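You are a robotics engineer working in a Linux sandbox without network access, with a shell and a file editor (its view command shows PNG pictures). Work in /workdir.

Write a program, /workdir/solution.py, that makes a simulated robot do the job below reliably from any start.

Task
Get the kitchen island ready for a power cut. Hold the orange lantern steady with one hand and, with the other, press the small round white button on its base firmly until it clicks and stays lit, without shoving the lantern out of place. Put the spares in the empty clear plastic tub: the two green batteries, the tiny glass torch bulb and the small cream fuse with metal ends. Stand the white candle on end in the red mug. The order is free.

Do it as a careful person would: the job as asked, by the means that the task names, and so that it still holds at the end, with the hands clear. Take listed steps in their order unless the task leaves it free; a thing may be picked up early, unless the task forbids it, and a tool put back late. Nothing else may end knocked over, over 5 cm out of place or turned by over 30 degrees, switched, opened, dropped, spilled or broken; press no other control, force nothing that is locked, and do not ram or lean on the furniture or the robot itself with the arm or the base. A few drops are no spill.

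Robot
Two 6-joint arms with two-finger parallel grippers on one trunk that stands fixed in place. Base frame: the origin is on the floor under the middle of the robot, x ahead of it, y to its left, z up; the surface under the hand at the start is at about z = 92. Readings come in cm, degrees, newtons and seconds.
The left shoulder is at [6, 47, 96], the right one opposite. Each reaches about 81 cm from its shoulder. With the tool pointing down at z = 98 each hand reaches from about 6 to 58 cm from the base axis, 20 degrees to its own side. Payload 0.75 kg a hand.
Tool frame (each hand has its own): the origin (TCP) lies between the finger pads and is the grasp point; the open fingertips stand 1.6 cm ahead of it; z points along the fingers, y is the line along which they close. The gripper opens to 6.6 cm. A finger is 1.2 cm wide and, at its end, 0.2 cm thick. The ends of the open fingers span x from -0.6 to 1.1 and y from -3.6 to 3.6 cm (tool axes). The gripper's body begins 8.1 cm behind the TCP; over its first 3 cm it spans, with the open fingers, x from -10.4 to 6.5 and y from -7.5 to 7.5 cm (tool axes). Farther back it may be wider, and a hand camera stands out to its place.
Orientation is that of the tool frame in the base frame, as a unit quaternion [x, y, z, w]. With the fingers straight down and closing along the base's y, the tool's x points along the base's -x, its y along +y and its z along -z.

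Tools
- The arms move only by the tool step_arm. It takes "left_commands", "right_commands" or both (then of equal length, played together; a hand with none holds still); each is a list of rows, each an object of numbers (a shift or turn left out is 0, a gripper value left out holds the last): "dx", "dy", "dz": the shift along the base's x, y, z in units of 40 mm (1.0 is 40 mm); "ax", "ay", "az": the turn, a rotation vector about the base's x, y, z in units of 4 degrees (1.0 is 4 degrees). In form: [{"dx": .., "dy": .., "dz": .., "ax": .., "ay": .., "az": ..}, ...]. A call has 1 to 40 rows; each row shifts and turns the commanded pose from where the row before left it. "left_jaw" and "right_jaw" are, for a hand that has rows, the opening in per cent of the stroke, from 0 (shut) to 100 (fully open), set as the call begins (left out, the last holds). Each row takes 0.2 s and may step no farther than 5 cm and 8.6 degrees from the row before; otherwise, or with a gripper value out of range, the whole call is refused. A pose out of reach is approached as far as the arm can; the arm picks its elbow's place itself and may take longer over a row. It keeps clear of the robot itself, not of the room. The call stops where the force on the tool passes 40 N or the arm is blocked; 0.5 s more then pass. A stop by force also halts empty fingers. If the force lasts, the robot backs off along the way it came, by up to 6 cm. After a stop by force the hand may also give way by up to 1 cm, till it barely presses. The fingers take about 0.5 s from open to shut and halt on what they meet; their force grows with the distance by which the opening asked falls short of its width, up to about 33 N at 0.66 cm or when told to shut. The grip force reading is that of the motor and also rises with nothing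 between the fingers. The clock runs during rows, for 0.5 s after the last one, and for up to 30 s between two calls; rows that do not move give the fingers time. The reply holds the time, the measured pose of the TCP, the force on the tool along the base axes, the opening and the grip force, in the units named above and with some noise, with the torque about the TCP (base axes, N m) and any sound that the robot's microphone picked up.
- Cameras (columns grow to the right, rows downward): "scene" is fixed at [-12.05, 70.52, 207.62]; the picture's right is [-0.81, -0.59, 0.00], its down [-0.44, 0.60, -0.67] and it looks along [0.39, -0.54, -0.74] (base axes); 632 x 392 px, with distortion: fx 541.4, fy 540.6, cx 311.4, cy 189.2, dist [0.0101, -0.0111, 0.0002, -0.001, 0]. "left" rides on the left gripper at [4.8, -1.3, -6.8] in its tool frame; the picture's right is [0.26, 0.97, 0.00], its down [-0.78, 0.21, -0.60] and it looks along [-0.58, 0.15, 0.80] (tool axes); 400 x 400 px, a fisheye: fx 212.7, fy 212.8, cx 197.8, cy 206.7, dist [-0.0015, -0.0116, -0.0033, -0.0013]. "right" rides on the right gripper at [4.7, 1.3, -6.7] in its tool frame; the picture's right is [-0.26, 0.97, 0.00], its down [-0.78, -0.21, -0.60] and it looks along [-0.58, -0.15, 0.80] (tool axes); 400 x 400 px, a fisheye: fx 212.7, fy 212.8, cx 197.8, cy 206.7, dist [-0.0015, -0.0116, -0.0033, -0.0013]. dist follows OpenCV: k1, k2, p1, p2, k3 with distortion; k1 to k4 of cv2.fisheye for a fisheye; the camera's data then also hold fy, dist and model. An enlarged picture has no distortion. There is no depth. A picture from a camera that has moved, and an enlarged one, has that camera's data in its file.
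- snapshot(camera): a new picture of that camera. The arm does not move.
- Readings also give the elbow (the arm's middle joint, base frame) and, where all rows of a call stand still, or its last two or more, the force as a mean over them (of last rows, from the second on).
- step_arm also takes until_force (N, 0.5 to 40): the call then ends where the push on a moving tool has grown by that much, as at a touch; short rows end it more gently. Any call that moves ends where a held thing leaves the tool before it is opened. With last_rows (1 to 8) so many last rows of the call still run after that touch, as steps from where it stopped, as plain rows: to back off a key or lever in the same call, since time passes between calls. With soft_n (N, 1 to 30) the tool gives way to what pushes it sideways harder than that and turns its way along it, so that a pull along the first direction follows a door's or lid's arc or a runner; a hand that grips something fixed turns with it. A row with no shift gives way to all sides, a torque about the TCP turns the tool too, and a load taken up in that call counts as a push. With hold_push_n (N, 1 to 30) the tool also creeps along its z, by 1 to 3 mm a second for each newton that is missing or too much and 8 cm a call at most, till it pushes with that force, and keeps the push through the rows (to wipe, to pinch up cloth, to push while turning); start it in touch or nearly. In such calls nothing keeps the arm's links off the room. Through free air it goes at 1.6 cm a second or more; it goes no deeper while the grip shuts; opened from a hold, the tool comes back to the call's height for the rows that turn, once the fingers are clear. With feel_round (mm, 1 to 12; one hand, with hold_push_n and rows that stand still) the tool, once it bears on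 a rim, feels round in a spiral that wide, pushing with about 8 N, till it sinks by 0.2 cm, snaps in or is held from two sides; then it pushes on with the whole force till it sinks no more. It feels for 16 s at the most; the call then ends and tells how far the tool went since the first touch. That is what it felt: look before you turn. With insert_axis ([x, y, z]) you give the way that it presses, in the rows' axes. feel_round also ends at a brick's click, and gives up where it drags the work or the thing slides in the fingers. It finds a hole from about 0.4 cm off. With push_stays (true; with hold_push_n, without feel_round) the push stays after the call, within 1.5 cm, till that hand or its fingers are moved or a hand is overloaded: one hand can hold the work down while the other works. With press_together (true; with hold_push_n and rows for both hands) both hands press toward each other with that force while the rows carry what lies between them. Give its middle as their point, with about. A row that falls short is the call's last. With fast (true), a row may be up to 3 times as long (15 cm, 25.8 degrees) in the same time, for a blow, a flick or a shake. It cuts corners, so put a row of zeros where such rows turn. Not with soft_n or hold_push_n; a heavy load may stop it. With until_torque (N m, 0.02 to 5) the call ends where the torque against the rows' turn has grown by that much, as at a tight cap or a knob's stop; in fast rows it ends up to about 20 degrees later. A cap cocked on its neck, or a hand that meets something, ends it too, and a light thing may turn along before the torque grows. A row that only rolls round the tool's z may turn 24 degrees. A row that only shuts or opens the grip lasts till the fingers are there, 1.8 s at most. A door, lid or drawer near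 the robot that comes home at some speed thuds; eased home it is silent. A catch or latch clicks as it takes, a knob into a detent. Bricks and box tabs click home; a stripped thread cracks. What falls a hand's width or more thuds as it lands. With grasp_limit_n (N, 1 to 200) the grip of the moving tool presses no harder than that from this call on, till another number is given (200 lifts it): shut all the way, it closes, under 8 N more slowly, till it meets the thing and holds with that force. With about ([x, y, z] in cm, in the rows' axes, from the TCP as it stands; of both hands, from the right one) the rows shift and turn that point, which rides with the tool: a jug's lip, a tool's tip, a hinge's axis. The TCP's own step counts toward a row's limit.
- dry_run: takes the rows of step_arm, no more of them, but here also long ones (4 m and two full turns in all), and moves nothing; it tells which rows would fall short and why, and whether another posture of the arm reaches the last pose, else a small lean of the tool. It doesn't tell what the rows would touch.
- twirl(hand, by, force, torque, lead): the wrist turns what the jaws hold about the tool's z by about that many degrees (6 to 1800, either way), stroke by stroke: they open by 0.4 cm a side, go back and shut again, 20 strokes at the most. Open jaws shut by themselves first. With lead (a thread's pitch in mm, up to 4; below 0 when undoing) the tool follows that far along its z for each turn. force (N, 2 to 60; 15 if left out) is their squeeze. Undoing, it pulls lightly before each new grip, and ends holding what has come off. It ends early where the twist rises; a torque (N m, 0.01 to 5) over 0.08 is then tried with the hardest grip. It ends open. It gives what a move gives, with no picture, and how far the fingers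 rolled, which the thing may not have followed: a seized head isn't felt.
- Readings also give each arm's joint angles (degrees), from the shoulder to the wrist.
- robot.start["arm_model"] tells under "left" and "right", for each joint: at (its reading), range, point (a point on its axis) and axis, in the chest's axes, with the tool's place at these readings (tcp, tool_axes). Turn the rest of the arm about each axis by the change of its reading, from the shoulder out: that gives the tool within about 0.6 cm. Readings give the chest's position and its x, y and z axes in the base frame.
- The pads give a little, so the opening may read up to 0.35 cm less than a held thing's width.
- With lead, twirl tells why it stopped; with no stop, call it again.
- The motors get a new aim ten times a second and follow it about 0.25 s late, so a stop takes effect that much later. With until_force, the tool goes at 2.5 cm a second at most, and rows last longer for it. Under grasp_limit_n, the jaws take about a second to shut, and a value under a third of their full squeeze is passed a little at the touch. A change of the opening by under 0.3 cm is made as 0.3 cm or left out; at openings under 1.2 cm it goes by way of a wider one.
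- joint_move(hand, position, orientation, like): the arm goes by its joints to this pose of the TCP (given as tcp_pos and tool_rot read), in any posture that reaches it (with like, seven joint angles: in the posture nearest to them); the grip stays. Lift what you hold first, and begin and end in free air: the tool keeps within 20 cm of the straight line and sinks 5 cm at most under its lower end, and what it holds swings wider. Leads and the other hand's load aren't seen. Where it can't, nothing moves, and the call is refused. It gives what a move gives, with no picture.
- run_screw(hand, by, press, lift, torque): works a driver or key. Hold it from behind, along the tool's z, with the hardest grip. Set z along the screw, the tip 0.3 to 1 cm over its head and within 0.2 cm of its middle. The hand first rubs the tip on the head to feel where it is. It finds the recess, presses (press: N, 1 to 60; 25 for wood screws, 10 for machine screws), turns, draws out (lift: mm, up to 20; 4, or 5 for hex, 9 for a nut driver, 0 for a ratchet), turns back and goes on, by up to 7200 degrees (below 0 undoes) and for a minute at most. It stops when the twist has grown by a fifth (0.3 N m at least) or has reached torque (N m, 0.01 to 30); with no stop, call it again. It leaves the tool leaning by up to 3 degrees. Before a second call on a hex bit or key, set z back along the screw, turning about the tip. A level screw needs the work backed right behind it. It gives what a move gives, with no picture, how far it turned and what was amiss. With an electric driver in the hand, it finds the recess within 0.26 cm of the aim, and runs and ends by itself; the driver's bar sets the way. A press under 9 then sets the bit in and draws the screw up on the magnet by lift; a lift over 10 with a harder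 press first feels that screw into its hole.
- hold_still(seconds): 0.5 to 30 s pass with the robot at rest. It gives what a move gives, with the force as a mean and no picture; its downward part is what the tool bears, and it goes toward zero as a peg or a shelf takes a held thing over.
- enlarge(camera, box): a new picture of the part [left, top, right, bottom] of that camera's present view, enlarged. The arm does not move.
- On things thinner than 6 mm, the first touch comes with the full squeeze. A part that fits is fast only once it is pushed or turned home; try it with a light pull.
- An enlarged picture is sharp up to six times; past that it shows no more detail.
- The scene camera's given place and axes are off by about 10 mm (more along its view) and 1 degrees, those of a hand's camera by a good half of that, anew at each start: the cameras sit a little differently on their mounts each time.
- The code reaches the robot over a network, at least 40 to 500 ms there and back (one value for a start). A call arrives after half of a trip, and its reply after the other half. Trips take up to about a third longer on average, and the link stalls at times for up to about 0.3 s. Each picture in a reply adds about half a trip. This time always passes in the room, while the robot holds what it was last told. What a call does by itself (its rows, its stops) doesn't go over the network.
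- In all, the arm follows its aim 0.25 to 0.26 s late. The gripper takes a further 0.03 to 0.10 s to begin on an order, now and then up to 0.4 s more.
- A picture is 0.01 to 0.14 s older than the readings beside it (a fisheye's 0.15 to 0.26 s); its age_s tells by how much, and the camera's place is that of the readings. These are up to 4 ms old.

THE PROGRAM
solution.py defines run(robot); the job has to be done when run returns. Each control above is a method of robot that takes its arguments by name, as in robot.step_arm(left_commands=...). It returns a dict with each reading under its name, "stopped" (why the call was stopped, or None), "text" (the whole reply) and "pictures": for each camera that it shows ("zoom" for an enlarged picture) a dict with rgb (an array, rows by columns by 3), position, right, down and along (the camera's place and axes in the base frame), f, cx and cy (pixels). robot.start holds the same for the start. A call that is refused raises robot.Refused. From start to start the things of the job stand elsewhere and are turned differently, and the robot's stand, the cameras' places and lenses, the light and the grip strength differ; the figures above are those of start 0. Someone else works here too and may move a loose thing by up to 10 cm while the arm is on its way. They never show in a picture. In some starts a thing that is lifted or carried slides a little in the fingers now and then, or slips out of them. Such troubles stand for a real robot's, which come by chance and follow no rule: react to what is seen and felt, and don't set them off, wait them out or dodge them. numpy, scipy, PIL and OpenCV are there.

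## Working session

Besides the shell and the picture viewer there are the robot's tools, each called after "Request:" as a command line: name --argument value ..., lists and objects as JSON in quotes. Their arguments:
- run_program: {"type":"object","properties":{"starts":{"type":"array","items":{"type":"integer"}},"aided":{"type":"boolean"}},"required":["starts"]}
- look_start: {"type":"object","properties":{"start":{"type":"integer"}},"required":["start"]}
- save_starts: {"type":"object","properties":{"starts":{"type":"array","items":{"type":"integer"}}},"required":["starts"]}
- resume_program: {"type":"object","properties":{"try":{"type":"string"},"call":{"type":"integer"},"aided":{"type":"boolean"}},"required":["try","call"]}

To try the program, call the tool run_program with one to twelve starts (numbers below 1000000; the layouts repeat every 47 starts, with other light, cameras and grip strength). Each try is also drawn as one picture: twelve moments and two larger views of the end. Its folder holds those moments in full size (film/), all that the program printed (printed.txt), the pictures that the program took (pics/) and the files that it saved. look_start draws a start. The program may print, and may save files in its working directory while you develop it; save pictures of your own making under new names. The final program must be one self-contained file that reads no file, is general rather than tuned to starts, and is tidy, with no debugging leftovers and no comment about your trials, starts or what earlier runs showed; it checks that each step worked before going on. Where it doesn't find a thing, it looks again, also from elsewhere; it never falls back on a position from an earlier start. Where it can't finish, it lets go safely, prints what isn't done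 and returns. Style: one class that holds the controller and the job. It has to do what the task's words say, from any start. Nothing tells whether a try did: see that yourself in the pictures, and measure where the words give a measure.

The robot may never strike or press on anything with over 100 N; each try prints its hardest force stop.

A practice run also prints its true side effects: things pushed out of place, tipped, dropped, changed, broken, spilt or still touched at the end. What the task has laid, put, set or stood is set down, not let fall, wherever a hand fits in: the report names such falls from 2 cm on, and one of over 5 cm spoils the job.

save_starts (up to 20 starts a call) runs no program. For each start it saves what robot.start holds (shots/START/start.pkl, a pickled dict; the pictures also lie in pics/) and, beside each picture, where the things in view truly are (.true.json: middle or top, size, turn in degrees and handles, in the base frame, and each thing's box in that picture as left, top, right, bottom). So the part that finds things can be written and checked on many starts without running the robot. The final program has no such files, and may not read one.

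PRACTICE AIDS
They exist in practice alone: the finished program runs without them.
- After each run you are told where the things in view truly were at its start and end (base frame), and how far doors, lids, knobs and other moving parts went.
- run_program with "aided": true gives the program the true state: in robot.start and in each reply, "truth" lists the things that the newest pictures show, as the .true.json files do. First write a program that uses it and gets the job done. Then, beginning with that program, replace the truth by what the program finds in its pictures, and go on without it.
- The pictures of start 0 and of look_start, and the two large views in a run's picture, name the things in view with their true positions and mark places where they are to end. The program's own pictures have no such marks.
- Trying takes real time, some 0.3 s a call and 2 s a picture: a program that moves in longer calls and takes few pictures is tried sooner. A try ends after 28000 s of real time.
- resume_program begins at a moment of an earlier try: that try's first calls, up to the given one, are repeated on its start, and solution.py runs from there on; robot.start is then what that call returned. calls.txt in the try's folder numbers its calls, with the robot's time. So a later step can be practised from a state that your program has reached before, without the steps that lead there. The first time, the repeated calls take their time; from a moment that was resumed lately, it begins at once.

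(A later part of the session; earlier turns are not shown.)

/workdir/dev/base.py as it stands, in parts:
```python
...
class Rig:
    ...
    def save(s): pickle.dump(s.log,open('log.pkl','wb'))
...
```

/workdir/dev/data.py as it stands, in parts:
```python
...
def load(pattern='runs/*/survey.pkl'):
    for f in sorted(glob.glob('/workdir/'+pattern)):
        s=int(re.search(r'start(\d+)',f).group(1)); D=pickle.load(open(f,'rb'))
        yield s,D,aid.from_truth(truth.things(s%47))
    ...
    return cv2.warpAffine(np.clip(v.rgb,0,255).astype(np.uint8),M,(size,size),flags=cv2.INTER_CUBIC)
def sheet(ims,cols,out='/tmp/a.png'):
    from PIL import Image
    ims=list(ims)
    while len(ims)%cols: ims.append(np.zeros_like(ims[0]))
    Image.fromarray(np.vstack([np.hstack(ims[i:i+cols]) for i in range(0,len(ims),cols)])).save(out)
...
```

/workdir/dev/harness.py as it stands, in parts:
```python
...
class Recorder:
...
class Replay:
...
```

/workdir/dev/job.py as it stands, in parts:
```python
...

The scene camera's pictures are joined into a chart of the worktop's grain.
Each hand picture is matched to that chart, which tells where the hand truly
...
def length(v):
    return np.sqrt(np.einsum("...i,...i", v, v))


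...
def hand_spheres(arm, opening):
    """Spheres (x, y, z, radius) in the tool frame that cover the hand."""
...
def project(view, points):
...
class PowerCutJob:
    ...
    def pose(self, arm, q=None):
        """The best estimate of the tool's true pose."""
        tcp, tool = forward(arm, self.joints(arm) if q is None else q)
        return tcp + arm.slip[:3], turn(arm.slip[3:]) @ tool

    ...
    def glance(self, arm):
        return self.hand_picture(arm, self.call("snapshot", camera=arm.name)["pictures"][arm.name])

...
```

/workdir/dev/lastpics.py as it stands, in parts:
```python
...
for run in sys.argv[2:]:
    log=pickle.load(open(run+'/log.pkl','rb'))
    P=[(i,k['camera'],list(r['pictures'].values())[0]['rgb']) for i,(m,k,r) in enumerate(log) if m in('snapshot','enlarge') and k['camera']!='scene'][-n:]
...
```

Request:
run_program --starts '[0,4]' --aided true

```text
start 0: the program ran to its end; ended at 381 s after 228 calls; force stops 0; side effects: none; picture: runs/014_start0/film.png
truly, at the start (base frame, cm): wind-up lantern middle [50.4, -5.7, 105.4], turned 166.0 degrees; lantern switch middle [52.0, 0.5, 96.5], slid to -0.0 (shut 0.0, open 0.4); torch battery middle [40.3, 36.5, 95.0], turned -170.0 degrees; food tub middle [48.6, 16.7, 95.5], turned -78.0 degrees; torch battery middle [50.4, 39.7, 95.0], turned 106.0 degrees; torch bulb middle [44.0, 27.0, 92.6], turned -65.0 degrees; cartridge fuse middle [33.8, 26.2, 92.7], turned 15.0 degrees; household candle middle [34.2, -14.4, 93.0], turned -152.0 degrees; red mug middle [41.3, -32.7, 96.5], turned -53.0 degrees; lantern crank middle [41.8, -3.5, 95.5], turned to 0.0 degrees (shut 0.0, open 360.0); island gadget cupboard right drawer middle [46.8, -51.7, 76.8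], slid to 0.0 (shut 0.0, open 30.0); coconut piece middle [63.7, 19.3, 93.1], turned 96.0 degrees; juice glass middle [63.0, 5.0, 96.8], turned 90.0 degrees; coconut piece middle [63.7, 24.7, 93.1], turned 105.0 degrees; fried plantain piece middle [67.6, -38.4, 93.9], turned 90.0 degrees
truly, at the end (base frame, cm): wind-up lantern middle [50.4, -5.7, 105.4], turned 166.0 degrees; lantern switch middle [52.0, 0.5, 96.5], slid to -0.0 (shut 0.0, open 0.4); torch battery middle [46.1, 18.9, 95.4], turned -111.0 degrees; food tub middle [48.0, 16.9, 95.5], turned -78.0 degrees; torch battery middle [51.1, 18.8, 95.4], turned 33.0 degrees; torch bulb middle [47.1, 15.0, 93.0], turned 47.0 degrees; cartridge fuse middle [49.1, 16.2, 93.1], turned 17.0 degrees; household candle middle [40.3, -31.6, 100.6], turned 39.0 degrees; red mug middle [41.3, -32.7, 96.5], turned -53.0 degrees
truly, parts that move: lantern switch slides from 0 (shut) to 4 (open) mm: -0 at the start, -0 to -0 on the way, -0 at the end; lantern crank turns from 0 (shut) to 360 (open) degrees: 0 at the start, 0 to 0 on the way, 0 at the end; island gadget cupboard right drawer slides from 0 (shut) to 300 (open) mm: 0 at the start, 0 to 0 on the way, 0 at the end; island bowl cupboard right drawer slides from 0 (shut) to 300 (open) mm: 0 at the start, 0 to 0 on the way, 0 at the end; island gadget cupboard left drawer slides from 0 (shut) to 300 (open) mm: 0 at the start, 0 to 0 on the way, 0 at the end

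start 4: the program ran to its end; ended at 668 s after 401 calls; force stops 0; side effects: none; picture: runs/014_start4/film.png
truly, at the start (base frame, cm): wind-up lantern middle [48.1, -21.1, 105.4], turned 67.0 degrees; lantern switch middle [53.9, -23.6, 96.5], slid to -0.0 (shut 0.0, open 0.4); torch battery middle [36.6, 23.7, 95.0], turned -20.0 degrees; food tub middle [52.3, 9.0, 95.5], turned 0.0 degrees; torch battery middle [44.9, 37.2, 95.0], turned -37.0 degrees; torch bulb middle [33.9, -2.1, 92.6], turned -145.0 degrees; cartridge fuse middle [32.9, 11.6, 92.7], turned -102.0 degrees; household candle middle [33.6, -20.3, 93.0], turned 157.0 degrees; red mug middle [43.8, -39.0, 96.5], turned 107.0 degrees; lantern crank middle [51.6, -12.9, 95.5], turned to 0.0 degrees (shut 0.0, open 360.0); sugar cane stick middle [59.2, 48.0, 93.4], turned -176.0 degrees; juice glass middle [62.0, -28.0, 96.8], turned 90.0 degrees; sugar cane stick middle [62.8, 48.0, 93.4], turned -4.0 degrees; juice glass middle [63.0, -5.0, 96.8], turned 90.0 degrees; juice glass middle [62.0, 30.0, 96.8], turned 90.0 degrees
truly, at the end (base frame, cm): wind-up lantern middle [48.1, -21.1, 105.4], turned 67.0 degrees; lantern switch middle [53.9, -23.6, 96.5], slid to -0.0 (shut 0.0, open 0.4); torch battery middle [51.4, 11.3, 95.4], turned -44.0 degrees; food tub middle [51.9, 9.3, 95.5], turned 0.0 degrees; torch battery middle [41.5, 21.9, 95.0], turned 111.0 degrees; cartridge fuse middle [52.8, 6.2, 93.1], turned 99.0 degrees; household candle middle [44.4, -40.4, 100.6], turned -132.0 degrees; red mug middle [43.8, -39.0, 96.5], turned 107.0 degrees; sugar cane stick middle [59.2, 48.0, 93.4], turned -176.0 degrees
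truly, parts that move: lantern switch slides from 0 (shut) to 4 (open) mm: -0 at the start, -0 to -0 on the way, -0 at the end; lantern crank turns from 0 (shut) to 360 (open) degrees: 0 at the start, 0 to 0 on the way, 0 at the end; cane mill crank turns from 0 (shut) to 360 (open) degrees: -0 at the start, -0 to -0 on the way, -0 at the end; island bowl cupboard right drawer slides from 0 (shut) to 300 (open) mm: 0 at the start, 0 to 0 on the way, 0 at the end; island gadget cupboard left drawer slides from 0 (shut) to 300 (open) mm: 0 at the start, 0 to 0 on the way, 0 at the end; island gadget cupboard right drawer slides from 0 (shut) to 300 (open) mm: 0 at the start, 0 to 0 on the way, 0 at the end
```

```bash
cd /workdir; cut -c1-220 runs/014_start0/log.txt; echo; tail -20 runs/014_start4/log.txt | cut -c1-220
```

```text
  28     52s stock 8 views; edge 29.84 scene [ 2.18 -1.02  0.5   0.72  0.31 -0.51]
  28     52s    lantern(50.9,-6.6,0.0,165) 0.68 err(0.5,-0.9,-1) z13.4 t0
  28     52s    mug(40.6,-32.1,0.0,-55) 0.52 err(0.5,-1.0,-2) z4.5 t0
  28     52s    battery(41.4,35.8,0.0,0) 0.51 err(1.1,-0.7,170) z3.0 t0
  28     52s    battery(51.6,39.0,0.0,0) 0.48 err(1.2,-0.7,-106) z3.0 t0
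  28     52s    tub(50.0,15.6,0.0,-78) 0.77 err(1.4,-1.1,0) z3.5 t0
  28     52s    candle(34.6,-15.3,0.0,118) 0.77 err(0.4,-0.9,-180) z1.0 t0
  28     52s    fuse(34.7,25.6,0.0,-76) 0.53 err(0.9,-0.6,179) z0.7 t0
  28     52s    bulb(45.0,26.2,0.0,-153) 0.73 err(1.0,-0.8,2) z0.6 t0
  28     52s recover
  30     66s deliver fuse tub
  30     66s  pick fuse .
  30     66s   plan left 1316 grasps -> tub 3.8 at [51.17 15.35  0.73] z [ 0.19 -0.15 -0.97]
  30     66s   plan right 0 grasps -> tub None
  30     66s   grip left fuse *
  31     69s    jaw left 3.0 -> 2.99 F 0.1 tip [ 5.53 67.78 26.99] z [-0.01  0.33 -0.94] q [ 91. -34.  94.   0. 101.   1.]
  33     75s    confirm fuse(34.7,25.6,0.0,-76) -> fuse(34.7,25.5,0.0,-77) 0.62 reg err(0.9,-0.7,178) z0.7 t0
  36     78s    confirm fuse(34.7,25.5,0.0,-77) -> fuse(34.7,25.6,0.0,-77) 0.56 reg err(0.9,-0.6,178) z0.7 t0
  39     83s    jaw left 0 -> 1.27 F 18.6 tip [34.64 25.54  0.05] z [-0.02  0.05 -1.  ] q [ -37.    5.  107.    2.   69. -141.]
  42     87s  put left tub
  42     87s   plan left 1 grasps -> tub 4.0 at [50.46 15.22  0.66] z [ 0.18 -0.1  -0.98]
  45     90s   confirm tub(50.0,15.6,0.0,-78) -> tub(49.7,15.4,0.0,-81) 0.67 reg err(1.1,-1.3,-3) z3.5 t0
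  62    111s   lowered [ 0.01  0.04 -0.24] width 1.27
  62    111s   release left 2.4
  63    112s    jaw left 2.4 -> 2.34 F 0.1 tip [50.24 15.19  0.61] z [ 0.19 -0.1  -0.98] q [ -36.   30.   71.    2.   67. -152.]
  67    118s  check_contents left tub
  68    118s   detect fuse ('fuse(50.5,15.7,0.0,-64)', 0.61, 'err(0.8,-0.9,179) z1.1 t68')
  68    118s recover
  71    128s deliver bulb tub
  71    128s  pick bulb .
  71    128s   plan left 990 grasps -> tub 5.6 at [47.27 14.43  0.3 ] z [-0.12 -0.2  -0.97]
  71    128s   plan right 0 grasps -> tub None
  71    128s   grip left bulb *
  72    130s    jaw left 2.7 -> 2.68 F 0.0 tip [ 6.14 67.65 26.84] z [ 0.01  0.34 -0.94] q [ 90. -35.  94.  -0. 101.  -0.]
  74    138s    confirm bulb(45.0,26.2,0.0,-153) -> bulb(44.8,26.2,0.0,-153) 0.67 reg err(0.8,-0.8,2) z0.6 t0
  77    141s    confirm bulb(44.8,26.2,0.0,-153) -> bulb(44.8,26.2,0.0,-155) 0.62 reg err(0.8,-0.8,-0) z0.6 t0
  82    149s    jaw left 0 -> 1.12 F 9.5 tip [44.85 26.09  0.09] z [-0.08 -0.03 -1.  ] q [-27.  21.  85.  -4.  78. 129.]
  85    153s  put left tub
  85    153s   plan left 1 grasps -> tub 6.4 at [48.75 13.29  1.07] z [ 0.07 -0.27 -0.96]
  88    158s   confirm tub(49.7,15.4,0.0,-81) -> tub(49.1,15.8,0.0,-68) 0.76 UNREG err(1.2,-1.1,10) z3.5 t0
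  98    171s   lowered [-0.01 -0.11 -0.41] width 1.12
  98    171s   release left 2.1
  99    173s    jaw left 2.1 -> 2.11 F 0.1 tip [48.2  13.67  0.83] z [ 0.08 -0.28 -0.96] q [-34.  28.  73. -12.  66.  12.]
 103    178s  check_contents left tub
 104    178s   detect fuse ('fuse(50.7,15.6,0.0,116)', 0.66, 'err(1.0,-1.0,-1) z1.1 t68')
 104    178s   detect bulb ('bulb(48.1,14.0,0.0,-46)', 0.75, 'err(1.1,-1.0,-3) z1.0 t0')
 104    178s recover
 107    189s deliver battery tub
 107    189s  pick battery .
 107    189s   plan left 1488 grasps -> tub 7.1 at [47.17 18.47  0.21] z [ 0.05 -0.14 -0.99]
 107    189s   plan right 0 grasps -> tub None
 107    189s   grip left battery *
 108    191s    jaw left 5.6 -> 5.62 F 0.2 tip [ 6.1  67.89 26.57] z [-0.    0.35 -0.94] q [ 90. -35.  95.   0. 100.  -0.]
 110    198s    confirm battery(41.4,35.8,0.0,0) -> battery(41.4,35.8,0.0,0) 0.37 reg err(1.1,-0.7,170) z3.0 t0
 113    202s    confirm battery(41.4,35.8,0.0,0) -> battery(41.3,35.8,0.0,0) 0.33 reg err(1.0,-0.7,170) z3.0 t0
 116    206s    jaw left 0 -> 3.25 F 32.7 tip [41.21 35.64  3.45] z [-0.1  -0.12 -0.99] q [-14.   7.  99.  -8.  78. 117.]
 119    210s  put left tub
 119    210s   plan left 1 grasps -> tub 6.9 at [46.83 17.81  0.2 ] z [ 0.06 -0.13 -0.99]
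 122    214s   confirm tub(49.1,15.8,0.0,-68) -> tub(49.6,16.2,0.0,-74) 0.74 reg err(1.7,-0.7,4) z3.5 t0
 134    229s   lowered [ 0.07 -0.12  0.14] width 3.25
 134    229s   release left 4.4
 135    231s    jaw left 4.4 -> 4.45 F 0.1 tip [47.44 17.99  3.54] z [ 0.06 -0.14 -0.99] q [-33.  26.  71.  -5.  76.  33.]
 139    236s  check_contents left tub
 140    236s   detect fuse None
 140    236s   detect bulb ('bulb(48.2,13.8,0.0,-37)', 0.66, 'err(1.1,-1.2,6) z1.0 t0')
 140    236s   detect battery ('battery(48.0,17.0,0.0,15)', 0.72, 'err(1.6,-1.9,123) z3.4 t0')
 140    236s recover
 143    246s deliver battery tub
 143    246s  pick battery .
 143    246s   plan left 1220 grasps -> tub 7.4 at [52.47 18.48  0.2 ] z [ 0.35  0.1  -0.93]
 143    246s   plan right 0 grasps -> tub None
 143    246s   grip left battery *
 144    249s    jaw left 5.6 -> 5.54 F 0.0 tip [ 5.89 67.89 26.85] z [-0.    0.34 -0.94] q [ 90. -35.  94.   0. 100.   0.]
 146    254s    confirm battery(51.6,39.0,0.0,0) -> battery(51.6,39.1,0.0,0) 0.60 reg err(1.2,-0.6,-106) z3.0 t0
 151    260s    confirm battery(51.6,39.1,0.0,0) -> battery(51.6,39.2,0.0,0) 0.63 reg err(1.2,-0.5,-106) z3.0 t0
 154    264s    jaw left 0 -> 3.28 F 32.9 tip [51.64 39.57  3.57] z [ 0.04  0.37 -0.93] q [ -19.   24.   76.   21.   85. -105.]
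 157    268s  put left tub
 157    268s   plan left 1 grasps -> tub 7.2 at [52.48 18.06  0.2 ] z [ 0.36  0.07 -0.93]
 160    271s   confirm tub(49.6,16.2,0.0,-74) -> tub(49.3,16.1,0.0,-83) 0.84 reg err(1.3,-0.8,-5) z3.5 t0
 173    288s   lowered [0.11 0.02 0.15] width 3.28
 173    288s   release left 4.4
 174    289s    jaw left 4.4 -> 4.37 F 0.0 tip [52.48 17.98  3.59] z [ 0.36  0.06 -0.93] q [-38.  29.  68.  16.  69. -52.]
 178    295s  check_contents left tub
 179    295s   detect fuse None
 179    295s   detect bulb ('bulb(48.0,14.0,0.0,-51)', 0.68, 'err(0.9,-1.0,-8) z1.0 t0')
 179    295s   detect battery ('battery(47.0,18.4,0.0,90)', 0.84, 'err(0.9,-0.5,-159) z3.4 t0')
 179    295s   detect battery ('battery(52.1,17.9,0.0,0)', 0.33, 'err(1.0,-0.9,-33) z3.4 t0')
 179    295s recover
 182    305s deliver candle mug
 182    305s  pick candle .
 182    305s   find_wick candle
 184    312s    confirm candle(34.6,-15.3,0.0,118) -> candle(34.6,-15.3,0.0,118) 0.88 reg err(0.4,-0.9,180) z1.0 t0
      wick 0.187
 187    320s    confirm candle(34.6,-15.3,0.0,118) -> candle(34.6,-15.4,0.0,118) 0.84 reg err(0.4,-1.0,180) z1.0 t0
      wick 0.159
 188    320s   plan left 643 grasps -> mug inf at [ 41.36 -31.38   8.6 ] z [ 0.54  0.55 -0.63]
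 188    320s   plan right 1345 grasps -> mug 4.3 at [ 41.28 -32.91   8.6 ] z [ 0.62 -0.73 -0.29]
 188    320s   grip right candle *
 189    323s    jaw right 3.6 -> 3.59 F 0.0 tip [ 41.29 -21.26   6.72] z [-0.3  -0.16 -0.94] q [ 35.  32.  56.   3. 111.  21.]
 191    329s    confirm candle(34.6,-15.4,0.0,118) -> candle(34.5,-15.2,0.0,118) 0.88 reg err(0.3,-0.8,180) z1.0 t0
 194    332s    confirm candle(34.5,-15.2,0.0,118) -> candle(34.5,-15.1,0.0,118) 0.83 reg err(0.3,-0.7,180) z1.0 t0
 197    336s    jaw right 0 -> 1.95 F 33.3 tip [ 31.9  -10.83   0.24] z [ 0.13 -0.26 -0.96] q [ 61.  26.  78. -14.  85. -54.]
 200    341s  put right mug
 200    341s   plan right 1 grasps -> mug 4.3 at [ 41.25 -32.94   8.6 ] z [ 0.59 -0.75 -0.29]
 203    348s   confirm mug(40.6,-32.1,0.0,-55) -> mug(40.7,-32.4,0.0,-52) 0.40 reg err(0.6,-1.3,1) z4.5 t0
 217    366s   lowered [ 0.09 -0.07 -0.02] width 1.95
 217    366s   release right 6.6
 218    367s    jaw right 6.6 -> 6.6 F 0.0 tip [ 41.19 -33.05  13.07] z [ 0.59 -0.75 -0.3 ] q [ 53.   9. 107. -67.  95. 119.]
 222    373s  check_contents right mug
 223    373s recover
 226    378s recover
real time 742 cpu 38

      wick 0.02
 358    601s    confirm candle(32.9,-20.4,0.0,66) -> candle(33.1,-20.4,0.0,67) 0.76 reg err(-0.5,-0.1,180) z1.0 t0
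      wick 0.386
 359    601s   plan left 0 grasps -> mug None
 359    601s   plan right 1318 grasps -> mug 3.4 at [ 44.42 -41.53   8.6 ] z [ 0.73 -0.66 -0.14]
 359    601s   grip right candle *
 360    605s    jaw right 3.6 -> 3.6 F 0.1 tip [ 31.57 -25.74   6.47] z [-0.16 -0.2  -0.97] q [ 41.   7.  94.  -2.  94. -25.]
 362    607s    confirm candle(33.1,-20.4,0.0,-113) -> candle(33.1,-20.3,0.0,-114) 0.79 reg err(-0.5,-0.0,-1) z1.0 t0
 365    610s    confirm candle(33.1,-20.3,0.0,-114) -> candle(33.3,-20.1,0.0,-114) 0.71 reg err(-0.3,0.2,-1) z1.0 t0
 368    615s    jaw right 0 -> 1.96 F 27.1 tip [ 31.05 -24.98   0.03] z [ 0.04  0.14 -0.99] q [ 38.  -4. 119.   6.  58. -31.]
 371    620s  put right mug
 371    620s   plan right 1 grasps -> mug 3.4 at [ 44.4  -41.54   8.6 ] z [ 0.72 -0.68 -0.14]
 374    625s   confirm mug(43.6,-40.8,0.0,106) -> mug(43.7,-40.9,0.0,107) 0.51 reg err(-0.7,-0.0,-0) z4.5 t0
 389    647s   lowered [-0.    0.01 -0.69] width 1.96
 389    647s   release right 6.6
 390    649s    jaw right 6.6 -> 6.6 F 0.0 tip [ 44.29 -41.43  13.32] z [ 0.72 -0.68 -0.14] q [ 42.   1. 125. -86.  82. -54.]
 395    657s  check_contents right mug
 396    657s recover
 399    665s recover
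real time 1286 cpu 53
```

```bash
cd /workdir; grep -v "jaw\|plan right 0\|  pick\|  grip\|release" runs/014_start4/log.txt | cut -c1-170 | head -150
```

```text
  28     47s stock 8 views; edge 29.48 scene [-0.16 -1.08  0.04 -0.18  0.6  -0.63]
  28     47s    lantern(47.6,-21.3,0.0,67) 0.64 err(-0.5,-0.2,-0) z13.4 t0
  28     47s    mug(43.6,-40.8,0.0,106) 0.61 err(-0.7,0.0,-1) z4.5 t0
  28     47s    battery(36.4,23.4,0.0,0) 0.53 err(-0.2,-0.3,20) z3.0 t0
  28     47s    battery(44.8,36.7,0.0,0) 0.52 err(-0.1,-0.5,37) z3.0 t0
  28     47s    tub(52.5,8.3,0.0,1) 0.69 err(0.2,-0.7,1) z3.5 t0
  28     47s    candle(33.1,-20.4,0.0,66) 0.79 err(-0.5,-0.1,179) z1.0 t0
  28     47s    fuse(32.7,11.3,0.0,-12) 0.54 err(-0.2,-0.3,-0) z0.7 t0
  28     47s    bulb(33.5,-2.2,0.0,126) 0.64 err(-0.4,-0.1,1) z0.6 t0
  28     47s recover
  30     60s deliver fuse tub
  30     60s   plan left 1372 grasps -> tub 6.3 at [54.14  6.26  1.84] z [ 0.34 -0.36 -0.87]
  33     70s    confirm fuse(32.7,11.3,0.0,-12) -> fuse(32.6,11.4,0.0,-12) 0.45 reg err(-0.3,-0.2,-0) z0.7 t0
  36     74s    confirm fuse(32.6,11.4,0.0,-12) -> fuse(32.7,11.4,0.0,-12) 0.43 reg err(-0.2,-0.2,-0) z0.7 t0
  42     84s  put left tub
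  42     84s   plan left 1 grasps -> tub 6.6 at [52.58  8.04  1.07] z [ 0.34 -0.26 -0.9 ]
  45     87s   confirm tub(52.5,8.3,0.0,1) -> tub(52.5,8.7,0.0,-3) 0.89 UNREG err(0.2,-0.3,-3) z3.5 t0
  57    104s   lowered [-0.17  0.1  -0.57] width 1.29
  62    112s  check_contents left tub
  63    112s   detect fuse ('fuse(52.3,8.5,0.0,5)', 0.34, 'err(-0.1,-0.6,4) z1.1 t1')
  63    112s recover
  66    121s deliver bulb tub
  66    121s   plan left 1188 grasps -> tub 13.2 at [54.43 10.65  3.38] z [ 0.61  0.   -0.79]
  66    121s   plan right 1040 grasps -> tub inf at [55.59  5.51  1.3 ] z [ 0.08  0.01 -1.  ]
  69    133s    confirm bulb(33.5,-2.2,0.0,126) -> bulb(33.5,-2.3,0.0,125) 0.75 reg err(-0.4,-0.2,-0) z0.6 t0
  72    137s    confirm bulb(33.5,-2.3,0.0,125) -> bulb(33.5,-2.3,0.0,126) 0.75 reg err(-0.4,-0.2,1) z0.6 t0
  81    151s  put left tub
  81    151s   plan left 1 grasps -> tub 11.2 at [55.12  5.92  3.15] z [ 0.54 -0.33 -0.77]
  84    154s   confirm tub(52.5,8.7,0.0,-3) -> tub(51.8,8.8,0.0,-6) 0.57 reg err(-0.1,-0.5,-6) z3.5 t0
  93    168s   lowered [-0.05 -0.01 -0.33] width 0.85
  97    174s  check_contents left tub
  98    174s   detect fuse None
  98    174s   detect bulb None
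  98    174s recover
 101    184s deliver battery tub
 101    184s   plan left 1457 grasps -> tub 16.1 at [50.15 11.68  2.04] z [ 0.01 -0.56 -0.83]
 104    190s    confirm battery(36.4,23.4,0.0,0) -> battery(36.5,23.3,0.0,0) 0.54 reg err(-0.1,-0.4,20) z3.0 t0
 107    194s    confirm battery(36.5,23.3,0.0,0) -> battery(36.5,23.3,0.0,0) 0.49 reg err(-0.1,-0.4,20) z3.0 t0
 115    206s  put left tub
 115    206s   plan left 1 grasps -> tub 16.9 at [50.65 11.12  2.34] z [ 0.18 -0.53 -0.83]
 118    209s   confirm tub(51.8,8.8,0.0,-6) -> tub(52.1,8.5,0.0,-1) 0.65 reg err(0.2,-0.8,-1) z3.5 t0
 128    224s   lowered [ 0.11  0.09 -0.37] width 3.25
 132    230s  check_contents left tub
 133    230s   detect fuse ('fuse(52.6,5.6,0.0,-172)', 0.4, 'err(-0.2,-0.6,-1) z1.1 t153')
 133    230s   detect bulb ('bulb(55.6,4.7,0.0,38)', 0.75, 'err(1.2,0.0,41) z0.9 t135')
 133    230s   detect battery ('battery(51.4,10.1,0.0,0)', 0.6, 'err(0.0,-1.2,44) z3.4 t0')
 133    230s recover
 136    237s deliver battery tub
 136    237s   plan left 1462 grasps -> tub 11.9 at [55.03  8.84  0.51] z [ 0.62 -0.16 -0.76]
 139    245s    confirm battery(44.8,36.7,0.0,0) -> battery(44.8,36.7,0.0,0) 0.35 reg err(-0.1,-0.5,37) z3.0 t0
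 142    249s    confirm battery(44.8,36.7,0.0,0) -> battery(44.8,36.7,0.0,0) 0.39 reg err(-0.1,-0.5,37) z3.0 t0
 148    258s  put left tub
 148    258s   plan left 1 grasps -> tub 11.2 at [55.46  9.04  0.2 ] z [ 0.63 -0.12 -0.76]
 152    269s   detect tub None
 152    269s   confirm tub(52.1,8.5,0.0,-1) -> tub(52.1,8.5,0.0,-1) 0.02 reg err(0.2,-0.8,-1) z3.5 t0
Setback: the tub is not where it was.
 152    269s recover
 154    272s deliver battery tub
 157    280s  detect tub None
 159    285s  detect tub ('tub(52.0,9.3,0.0,1)', 0.6, 'err(0.1,-0.0,1) z3.5 t0')
 159    285s  put left tub
 159    285s   plan left 1 grasps -> tub 10.4 at [55.22 10.58  0.2 ] z [ 0.64  0.09 -0.76]
 162    293s   detect tub ('tub(61.4,19.0,0.0,-108)', 0.42, 'err(9.5,9.7,-108) z3.5 t0')
 162    293s   confirm tub(52.0,9.3,0.0,1) -> tub(61.4,19.0,0.0,-108) 0.10 reg err(9.5,9.7,-108) z3.5 t0
Setback: the tub has moved.
 162    293s recover
 165    301s deliver battery tub
 165    301s  put left tub
 165    301s   plan left 1 grasps -> tub inf at [62.14 18.92  0.2 ] z [ 0.2   0.61 -0.76]
 165    301s  put left left
 165    301s   plan left 1 grasps -> left 4.0 at [44.24 23.99  0.  ] z [ 0.26  0.59 -0.76]
 177    319s   lowered [0.03 0.03 0.01] width 3.25
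Setback: the battery has to be gripped anew.
 181    325s recover
 184    332s deliver battery tub
 184    332s   plan left 1462 grasps -> tub inf at [63.67 17.28  2.52] z [ 0.34  0.07 -0.94]
 184    332s   plan left 1462 grasps -> left 1.9 at [47.33 40.27  0.  ] z [ 0.03 -0.01 -1.  ]
 187    339s    confirm battery(44.3,24.0,0.0,157) -> battery(44.3,23.6,0.0,157) 0.52 reg err(-0.1,-0.4,38) z3.0 t0
 190    342s    confirm battery(44.3,23.6,0.0,157) -> battery(44.3,23.6,0.0,157) 0.44 reg err(-0.1,-0.4,38) z3.0 t0
 196    352s  put left tub
 196    352s   plan left 1 grasps -> tub inf at [58.42 16.26  1.05] z [-0.01 -0.03 -1.  ]
 196    352s  put left left
 196    352s   plan left 1 grasps -> left 1.6 at [43.84 23.42  0.  ] z [ 0.03 -0.02 -1.  ]
 209    369s   lowered [ 0.09  0.02 -0.23] width 3.27
Setback: the battery has to be gripped anew.
 213    375s recover
 216    380s deliver battery tub
 216    380s   plan left 1472 grasps -> tub inf at [64.66 18.62  0.33] z [-0.04 -0.41 -0.91]
 216    380s   plan left 1472 grasps -> left 1.9 at [47.19 36.49  0.  ] z [-0.  0. -1.]
 219    387s    confirm battery(44.0,23.4,0.0,155) -> battery(43.9,23.5,0.0,155) 0.49 reg err(-0.2,-0.4,38) z3.0 t0
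 222    391s    confirm battery(43.9,23.5,0.0,155) -> battery(43.9,23.4,0.0,155) 0.47 reg err(-0.2,-0.5,38) z3.0 t0
 228    401s  put left tub
 228    401s   plan left 1 grasps -> tub inf at [62.53 17.46  0.27] z [ 0.  0. -1.]
 228    401s  put left left
 228    401s   plan left 1 grasps -> left 1.6 at [43.09 22.27  0.  ] z [ 0.  0. -1.]
 240    417s   lowered [-0.03 -0.11 -0.04] width 3.25
Setback: the battery has to be gripped anew.
 244    423s recover
 247    429s deliver battery tub
 247    429s   plan left 1481 grasps -> tub inf at [63.03 16.94  0.2 ] z [ 0.22 -0.17 -0.96]
 247    429s   plan left 1481 grasps -> left 1.9 at [48.24 34.12  0.  ] z [ 0.05 -0.01 -1.  ]
 250    436s    confirm battery(43.1,22.1,0.0,157) -> battery(43.2,22.1,0.0,157) 0.53 reg err(-0.2,-0.5,39) z3.0 t0
 253    439s    confirm battery(43.2,22.1,0.0,157) -> battery(43.2,22.2,0.0,157) 0.42 reg err(-0.2,-0.4,39) z3.0 t0
 261    451s  put left tub
 261    451s   plan left 1 grasps -> tub inf at [59.54 22.33  0.2 ] z [ 0.03  0.04 -1.  ]
 261    451s  put left left
 261    451s   plan left 1 grasps -> left 1.6 at [43.94 23.27  0.  ] z [ 0.04 -0.03 -1.  ]
 277    472s   lowered [-0.02 -0.05  0.07] width 3.25
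Setback: the battery has to be gripped anew.
 281    478s recover
 284    483s deliver battery tub
 284    483s   plan left 1478 grasps -> tub inf at [60.99 23.07  0.22] z [-0.6  -0.23 -0.77]
 284    483s   plan left 1478 grasps -> left 1.9 at [48.2  34.63  0.  ] z [-0.02 -0.01 -1.  ]
 287    493s    confirm battery(43.9,23.2,0.0,156) -> battery(43.7,23.3,0.0,156) 0.43 reg err(-0.2,-0.4,38) z3.0 t0
 293    500s    confirm battery(43.7,23.3,0.0,156) -> battery(43.7,23.3,0.0,156) 0.45 reg err(-0.2,-0.4,38) z3.0 t0
 301    512s  put left tub
 301    512s   plan left 1 grasps -> tub inf at [65.49 19.66  0.65] z [-0.    0.02 -1.  ]
 301    512s  put left left
 301    512s   plan left 1 grasps -> left 1.6 at [41.82 21.34  0.  ] z [-0.02 -0.   -1.  ]
 313    528s   lowered [0.09 0.04 0.09] width 3.25
Setback: the battery has to be gripped anew.
 317    534s recover
 320    542s deliver battery tub
 320    542s   plan left 1489 grasps -> tub inf at [63.91 21.72  0.2 ] z [ 0.09  0.32 -0.94]
 320    542s   plan left 1489 grasps -> left 2.0 at [48.31 35.24  0.  ] z [ 0.03 -0.03 -1.  ]
 323    549s    confirm battery(41.9,21.3,0.0,152) -> battery(41.8,21.2,0.0,152) 0.49 reg err(-0.2,-0.5,39) z3.0 t0
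 327    553s    confirm battery(41.8,21.2,0.0,152) -> battery(41.9,21.3,0.0,152) 0.44 reg err(-0.1,-0.4,39) z3.0 t0
 333    563s  put left tub
 333    563s   plan left 1 grasps -> tub inf at [65.1  20.33  1.31] z [ 0.04  0.   -1.  ]
 333    563s  put left left
 333    563s   plan left 1 grasps -> left 1.6 at [41.3  21.49  0.  ] z [ 0.01 -0.04 -1.  ]
 346    580s   lowered [ 0.01  0.02 -0.16] width 3.25
Setback: the battery has to be gripped anew.
 350    586s recover
 353    592s deliver candle mug
 353    592s   find_wick candle
 355    598s    confirm candle(33.1,-20.4,0.0,66) -> candle(32.9,-20.4,0.0,66) 0.68 reg err(-0.7,-0.1,179) z1.0 t0
      wick 0.02
 358    601s    confirm candle(32.9,-20.4,0.0,66) -> candle(33.1,-20.4,0.0,67) 0.76 reg err(-0.5,-0.1,180) z1.0 t0
      wick 0.386
 359    601s   plan left 0 grasps -> mug None
 359    601s   plan right 1318 grasps -> mug 3.4 at [ 44.42 -41.53   8.6 ] z [ 0.73 -0.66 -0.14]
 362    607s    confirm candle(33.1,-20.4,0.0,-113) -> candle(33.1,-20.3,0.0,-114) 0.79 reg err(-0.5,-0.0,-1) z1.0 t0
 365    610s    confirm candle(33.1,-20.3,0.0,-114) -> candle(33.3,-20.1,0.0,-114) 0.71 reg err(-0.3,0.2,-1) z1.0 t0
 371    620s  put right mug
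 371    620s   plan right 1 grasps -> mug 3.4 at [ 44.4  -41.54   8.6 ] z [ 0.72 -0.68 -0.14]
 374    625s   confirm mug(43.6,-40.8,0.0,106) -> mug(43.7,-40.9,0.0,107) 0.51 reg err(-0.7,-0.0,-0) z4.5 t0
 389    647s   lowered [-0.    0.01 -0.69] width 1.96
 395    657s  check_contents right mug
 396    657s recover
```

View /workdir/runs/014_start4/film.png

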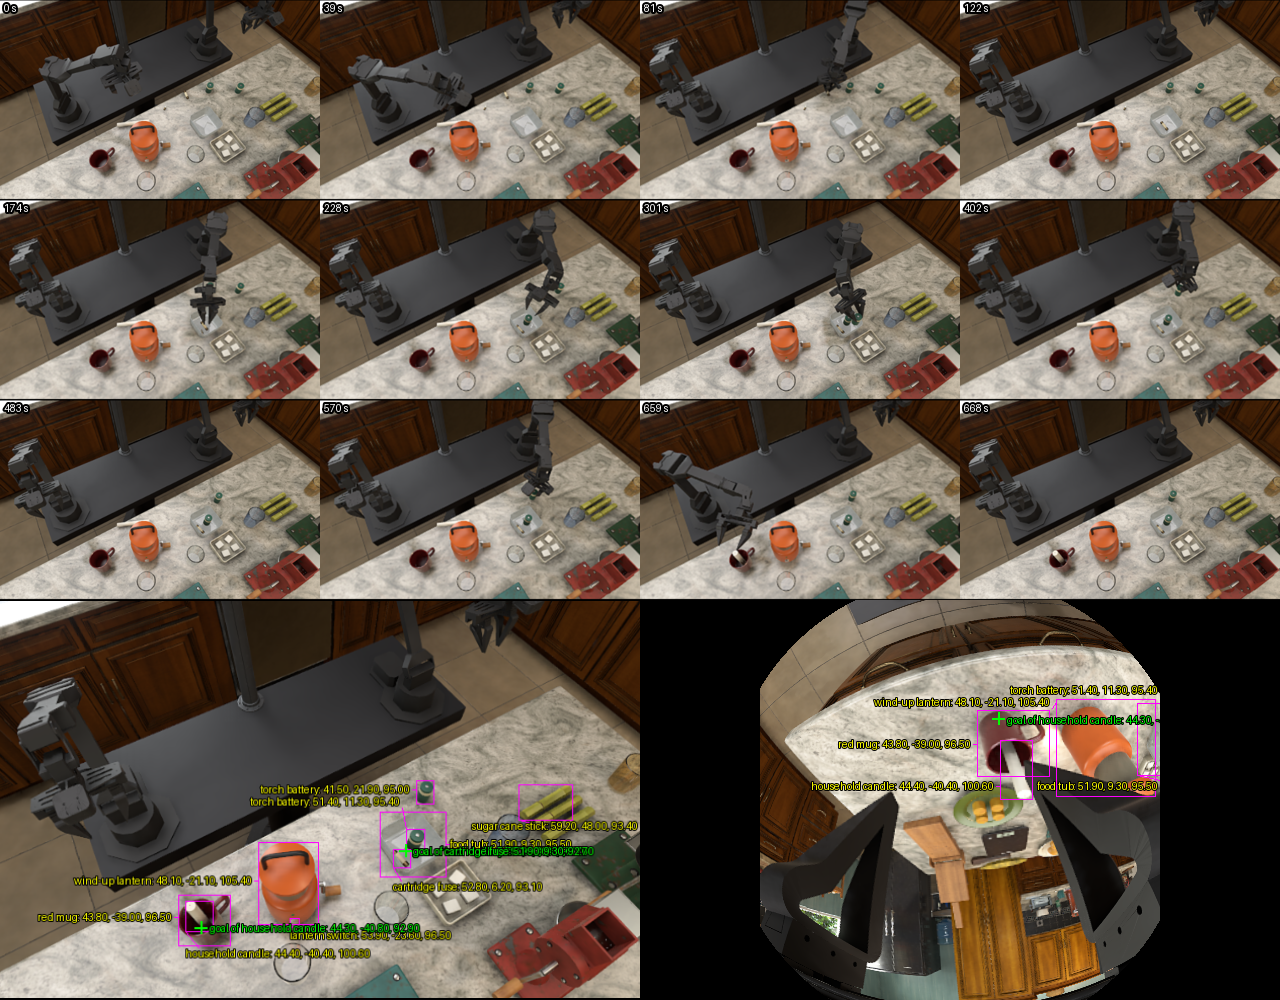

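```bash
cd /workdir; cat > dev/calls.py <<'E'
import sys,pickle,numpy as np
np.set_printoptions(suppress=True,linewidth=200,precision=2)
log=pickle.load(open(sys.argv[1]+'/log.pkl','rb')); a=sys.argv[2]
for i in range(int(sys.argv[3]),int(sys.argv[4])):
    m,k,r=log[i]; rows=k.get(a+'_commands',[])
    d=4*np.array([[x.get(c,0) for c in('dx','dy','dz')] for x in rows]).sum(0) if rows else ''
    print(i,m[:5],len(rows),d,'->',np.array(r.get(a+'_tcp_pos',[])),np.array(r.get(a+'_ft_force',[])).round(0),r.get(a+'_width'),r.get('stopped') or '',r.get('heard') or '')
E
cat > dev/pics.py <<'E'
import sys,pickle,numpy as np,cv2
from PIL import Image
ims=[]; log=None
for a in sys.argv[1:]:
    if not a.isdigit(): log=pickle.load(open(a+'/log.pkl','rb')); continue
    i=int(a)
    while not(log[i][0] in('snapshot','enlarge')): i-=1
    p=list(log[i][2]['pictures'].values())[0]['rgb']; s=400/max(p.shape[:2]); p=cv2.resize(p,None,fx=s,fy=s,interpolation=cv2.INTER_AREA)
    q=np.zeros((400,400,3),np.uint8); q[:p.shape[0],:p.shape[1]]=p[:400,:400]; ims.append(cv2.putText(q,str(i),(2,16),0,0.6,(0,255,0),2))
c=min(4,len(ims))
while len(ims)%c: ims.append(np.zeros((400,400,3),np.uint8))
Image.fromarray(np.vstack([np.hstack(ims[i:i+c]) for i in range(0,len(ims),c)])).save('/tmp/a.png')
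E
python3 dev/calls.py runs/014_start0 left 45 68; python3 dev/pics.py runs/014_start0 45 68 88 184 187 203 223 runs/014_start4 84 118 152 162 355
```

```text
45 enlar 0  -> [] [] None  
46 step_ 2 [-1.09 -0.18  1.77] -> [ 49.12  17.19 103.59] [ 23. -15.   8.] 1.27  
47 step_ 2 [ 0.85  0.2  -1.55] -> [ 49.41  17.34 103.68] [-20.  14. -10.] 1.27  
48 step_ 4 [-0.31 -0.02 -1.4 ] -> [ 49.49  17.26 100.51] [ 21. -17.   6.] 1.27  
49 step_ 4 [ 0.05 -0.24 -4.85] -> [49.6  17.23 97.98] [ 4. -1.  6.] 1.27  
50 step_ 4 [-0.3  -0.14 -2.28] -> [49.41 17.07 95.67] [ 3. -2.  6.] 1.27  
51 step_ 2 [0.06 0.3  2.03] -> [49.29 17.17 95.39] [ 20. -14.   2.] 1.27  
52 step_ 2 [0.36 0.22 0.7 ] -> [49.43 17.45 95.66] [-0. -0. -8.] 1.27  
53 step_ 2 [-0.1  -0.38 -1.94] -> [49.4  17.15 96.01] [-6.  3.  1.] 1.27  
54 step_ 3 [-0.29  0.14 -0.67] -> [49.46 17.32 95.72] [1. 0. 5.] 1.27  
55 step_ 3 [-0.05 -0.31 -0.3 ] -> [49.28 17.06 95.22] [ 4. -3.  5.] 1.27  
56 step_ 3 [ 0.36  0.52 -0.28] -> [49.45 17.39 94.88] [ 2. -3.  6.] 1.27  
57 step_ 3 [-0.22 -0.4  -0.3 ] -> [49.33 17.32 94.68] [-3.  3.  3.] 1.27  
58 step_ 3 [-0.04 -0.23 -0.32] -> [49.34 16.91 94.41] [ 2. -3.  6.] 1.27  
59 step_ 3 [ 0.3   0.66 -0.27] -> [49.44 17.1  94.27] [ 7. -7.  8.] 1.27  
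60 step_ 3 [-0.15 -0.01 -0.31] -> [49.43 17.13 94.06] [ 8. -9. 10.] 1.27  
61 step_ 3 [-0.04  0.08 -0.29] -> [49.4  17.24 93.91] [-2.  1.  5.] 1.27  
62 step_ 3 [-0.08 -0.13 -0.28] -> [49.4  17.25 93.86] [ 12. -10.  16.] 1.27  
63 step_ 3 [0. 0. 0.] -> [49.53 17.34 93.92] [10. -8. 15.] 2.34  
64 step_ 4 [-0.09 -0.17  5.25] -> [49.23 17.48 95.94] [-1.  0. -8.] 2.39  
65 step_ 4 [-0.04 -0.    2.88] -> [49.35 17.37 98.78] [ 0.  1. -9.] 2.39  
66 step_ 4 [-0.08  0.01  2.89] -> [ 49.28  17.34 101.68] [-0.  1. -9.] 2.39  
67 step_ 3 [ 0.33 -0.24 -0.04] -> [ 49.41  17.25 103.73] [-18.  15. -10.] 2.39  
```

View /tmp/a.png

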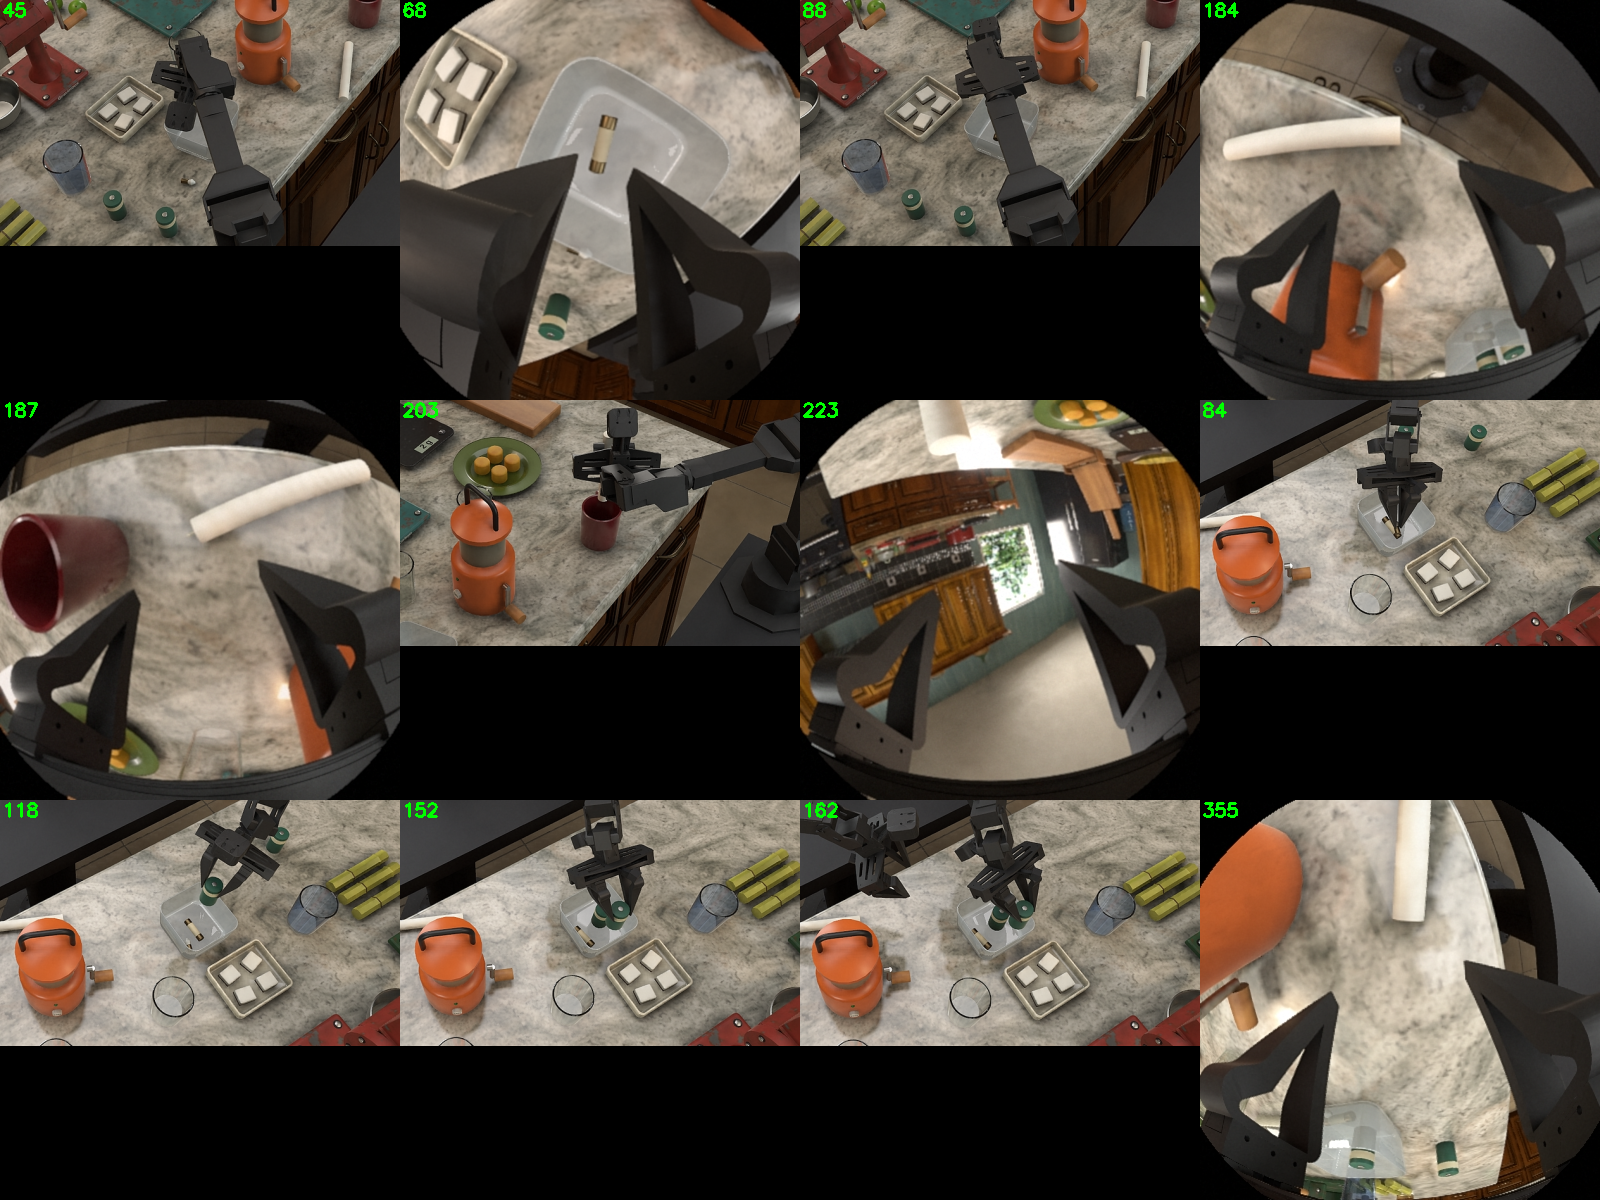

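```bash
cd /workdir; cat > /tmp/ov.py <<'E'
import sys,pickle; sys.path.insert(0,'/workdir/dev')
from job import *
import harness,trace_job,data,io,contextlib,os
from PIL import Image
os.chdir('/tmp')
ims=[]
for run,stop,an in (('/workdir/runs/014_start4',119,0),('/workdir/runs/014_start0',204,1)):
    class J(trace_job.Traced):
        def overview(s,t):
            v=super().overview(t); s.v=v; s.pz=[(s.pose(a),a.opening) for a in s.arms]; return v
    rec=harness.Recorder(harness.Replay(run,stop)); j=J(rec)
    with contextlib.redirect_stdout(io.StringIO()):
        try: j.run()
        except harness.End as e: err=e
    print(err); v=j.v; arm=j.arms[an]; (tcp,tool),op=j.pz[an]
    k=5; im=cv2.resize(np.clip(v.rgb,0,255).astype(np.uint8),None,fx=k,fy=k,interpolation=cv2.INTER_CUBIC); im=(255*(im/255)**0.6).astype(np.uint8); raw=im.copy()
    for x,y,z,r in hand_spheres(arm,op):
        c=tcp+tool@[x,y,z]; p=project(v,c)*k+2; cv2.circle(im,tuple(int(a) for a in p),int(r*k*v.focal[0]/length(c-v.position)),(0,255,0) if abs(z+8.5)<.01 else (255,255,0),1,cv2.LINE_AA)
    p=(project(v,tcp-8*tool[:,2])*k).astype(int); h=400; 
    for a in (raw,im): a=cv2.copyMakeBorder(a,h,h,h,h,0); ims.append(a[p[1]:p[1]+2*h,p[0]:p[0]+2*h])
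    print((v.position-tcp)@tool)
data.sheet(ims,2)
E
python3 /tmp/ov.py
```

```text
end
[-87.9   11.27 -41.97]
end
[ -56.06   22.31 -131.77]
```

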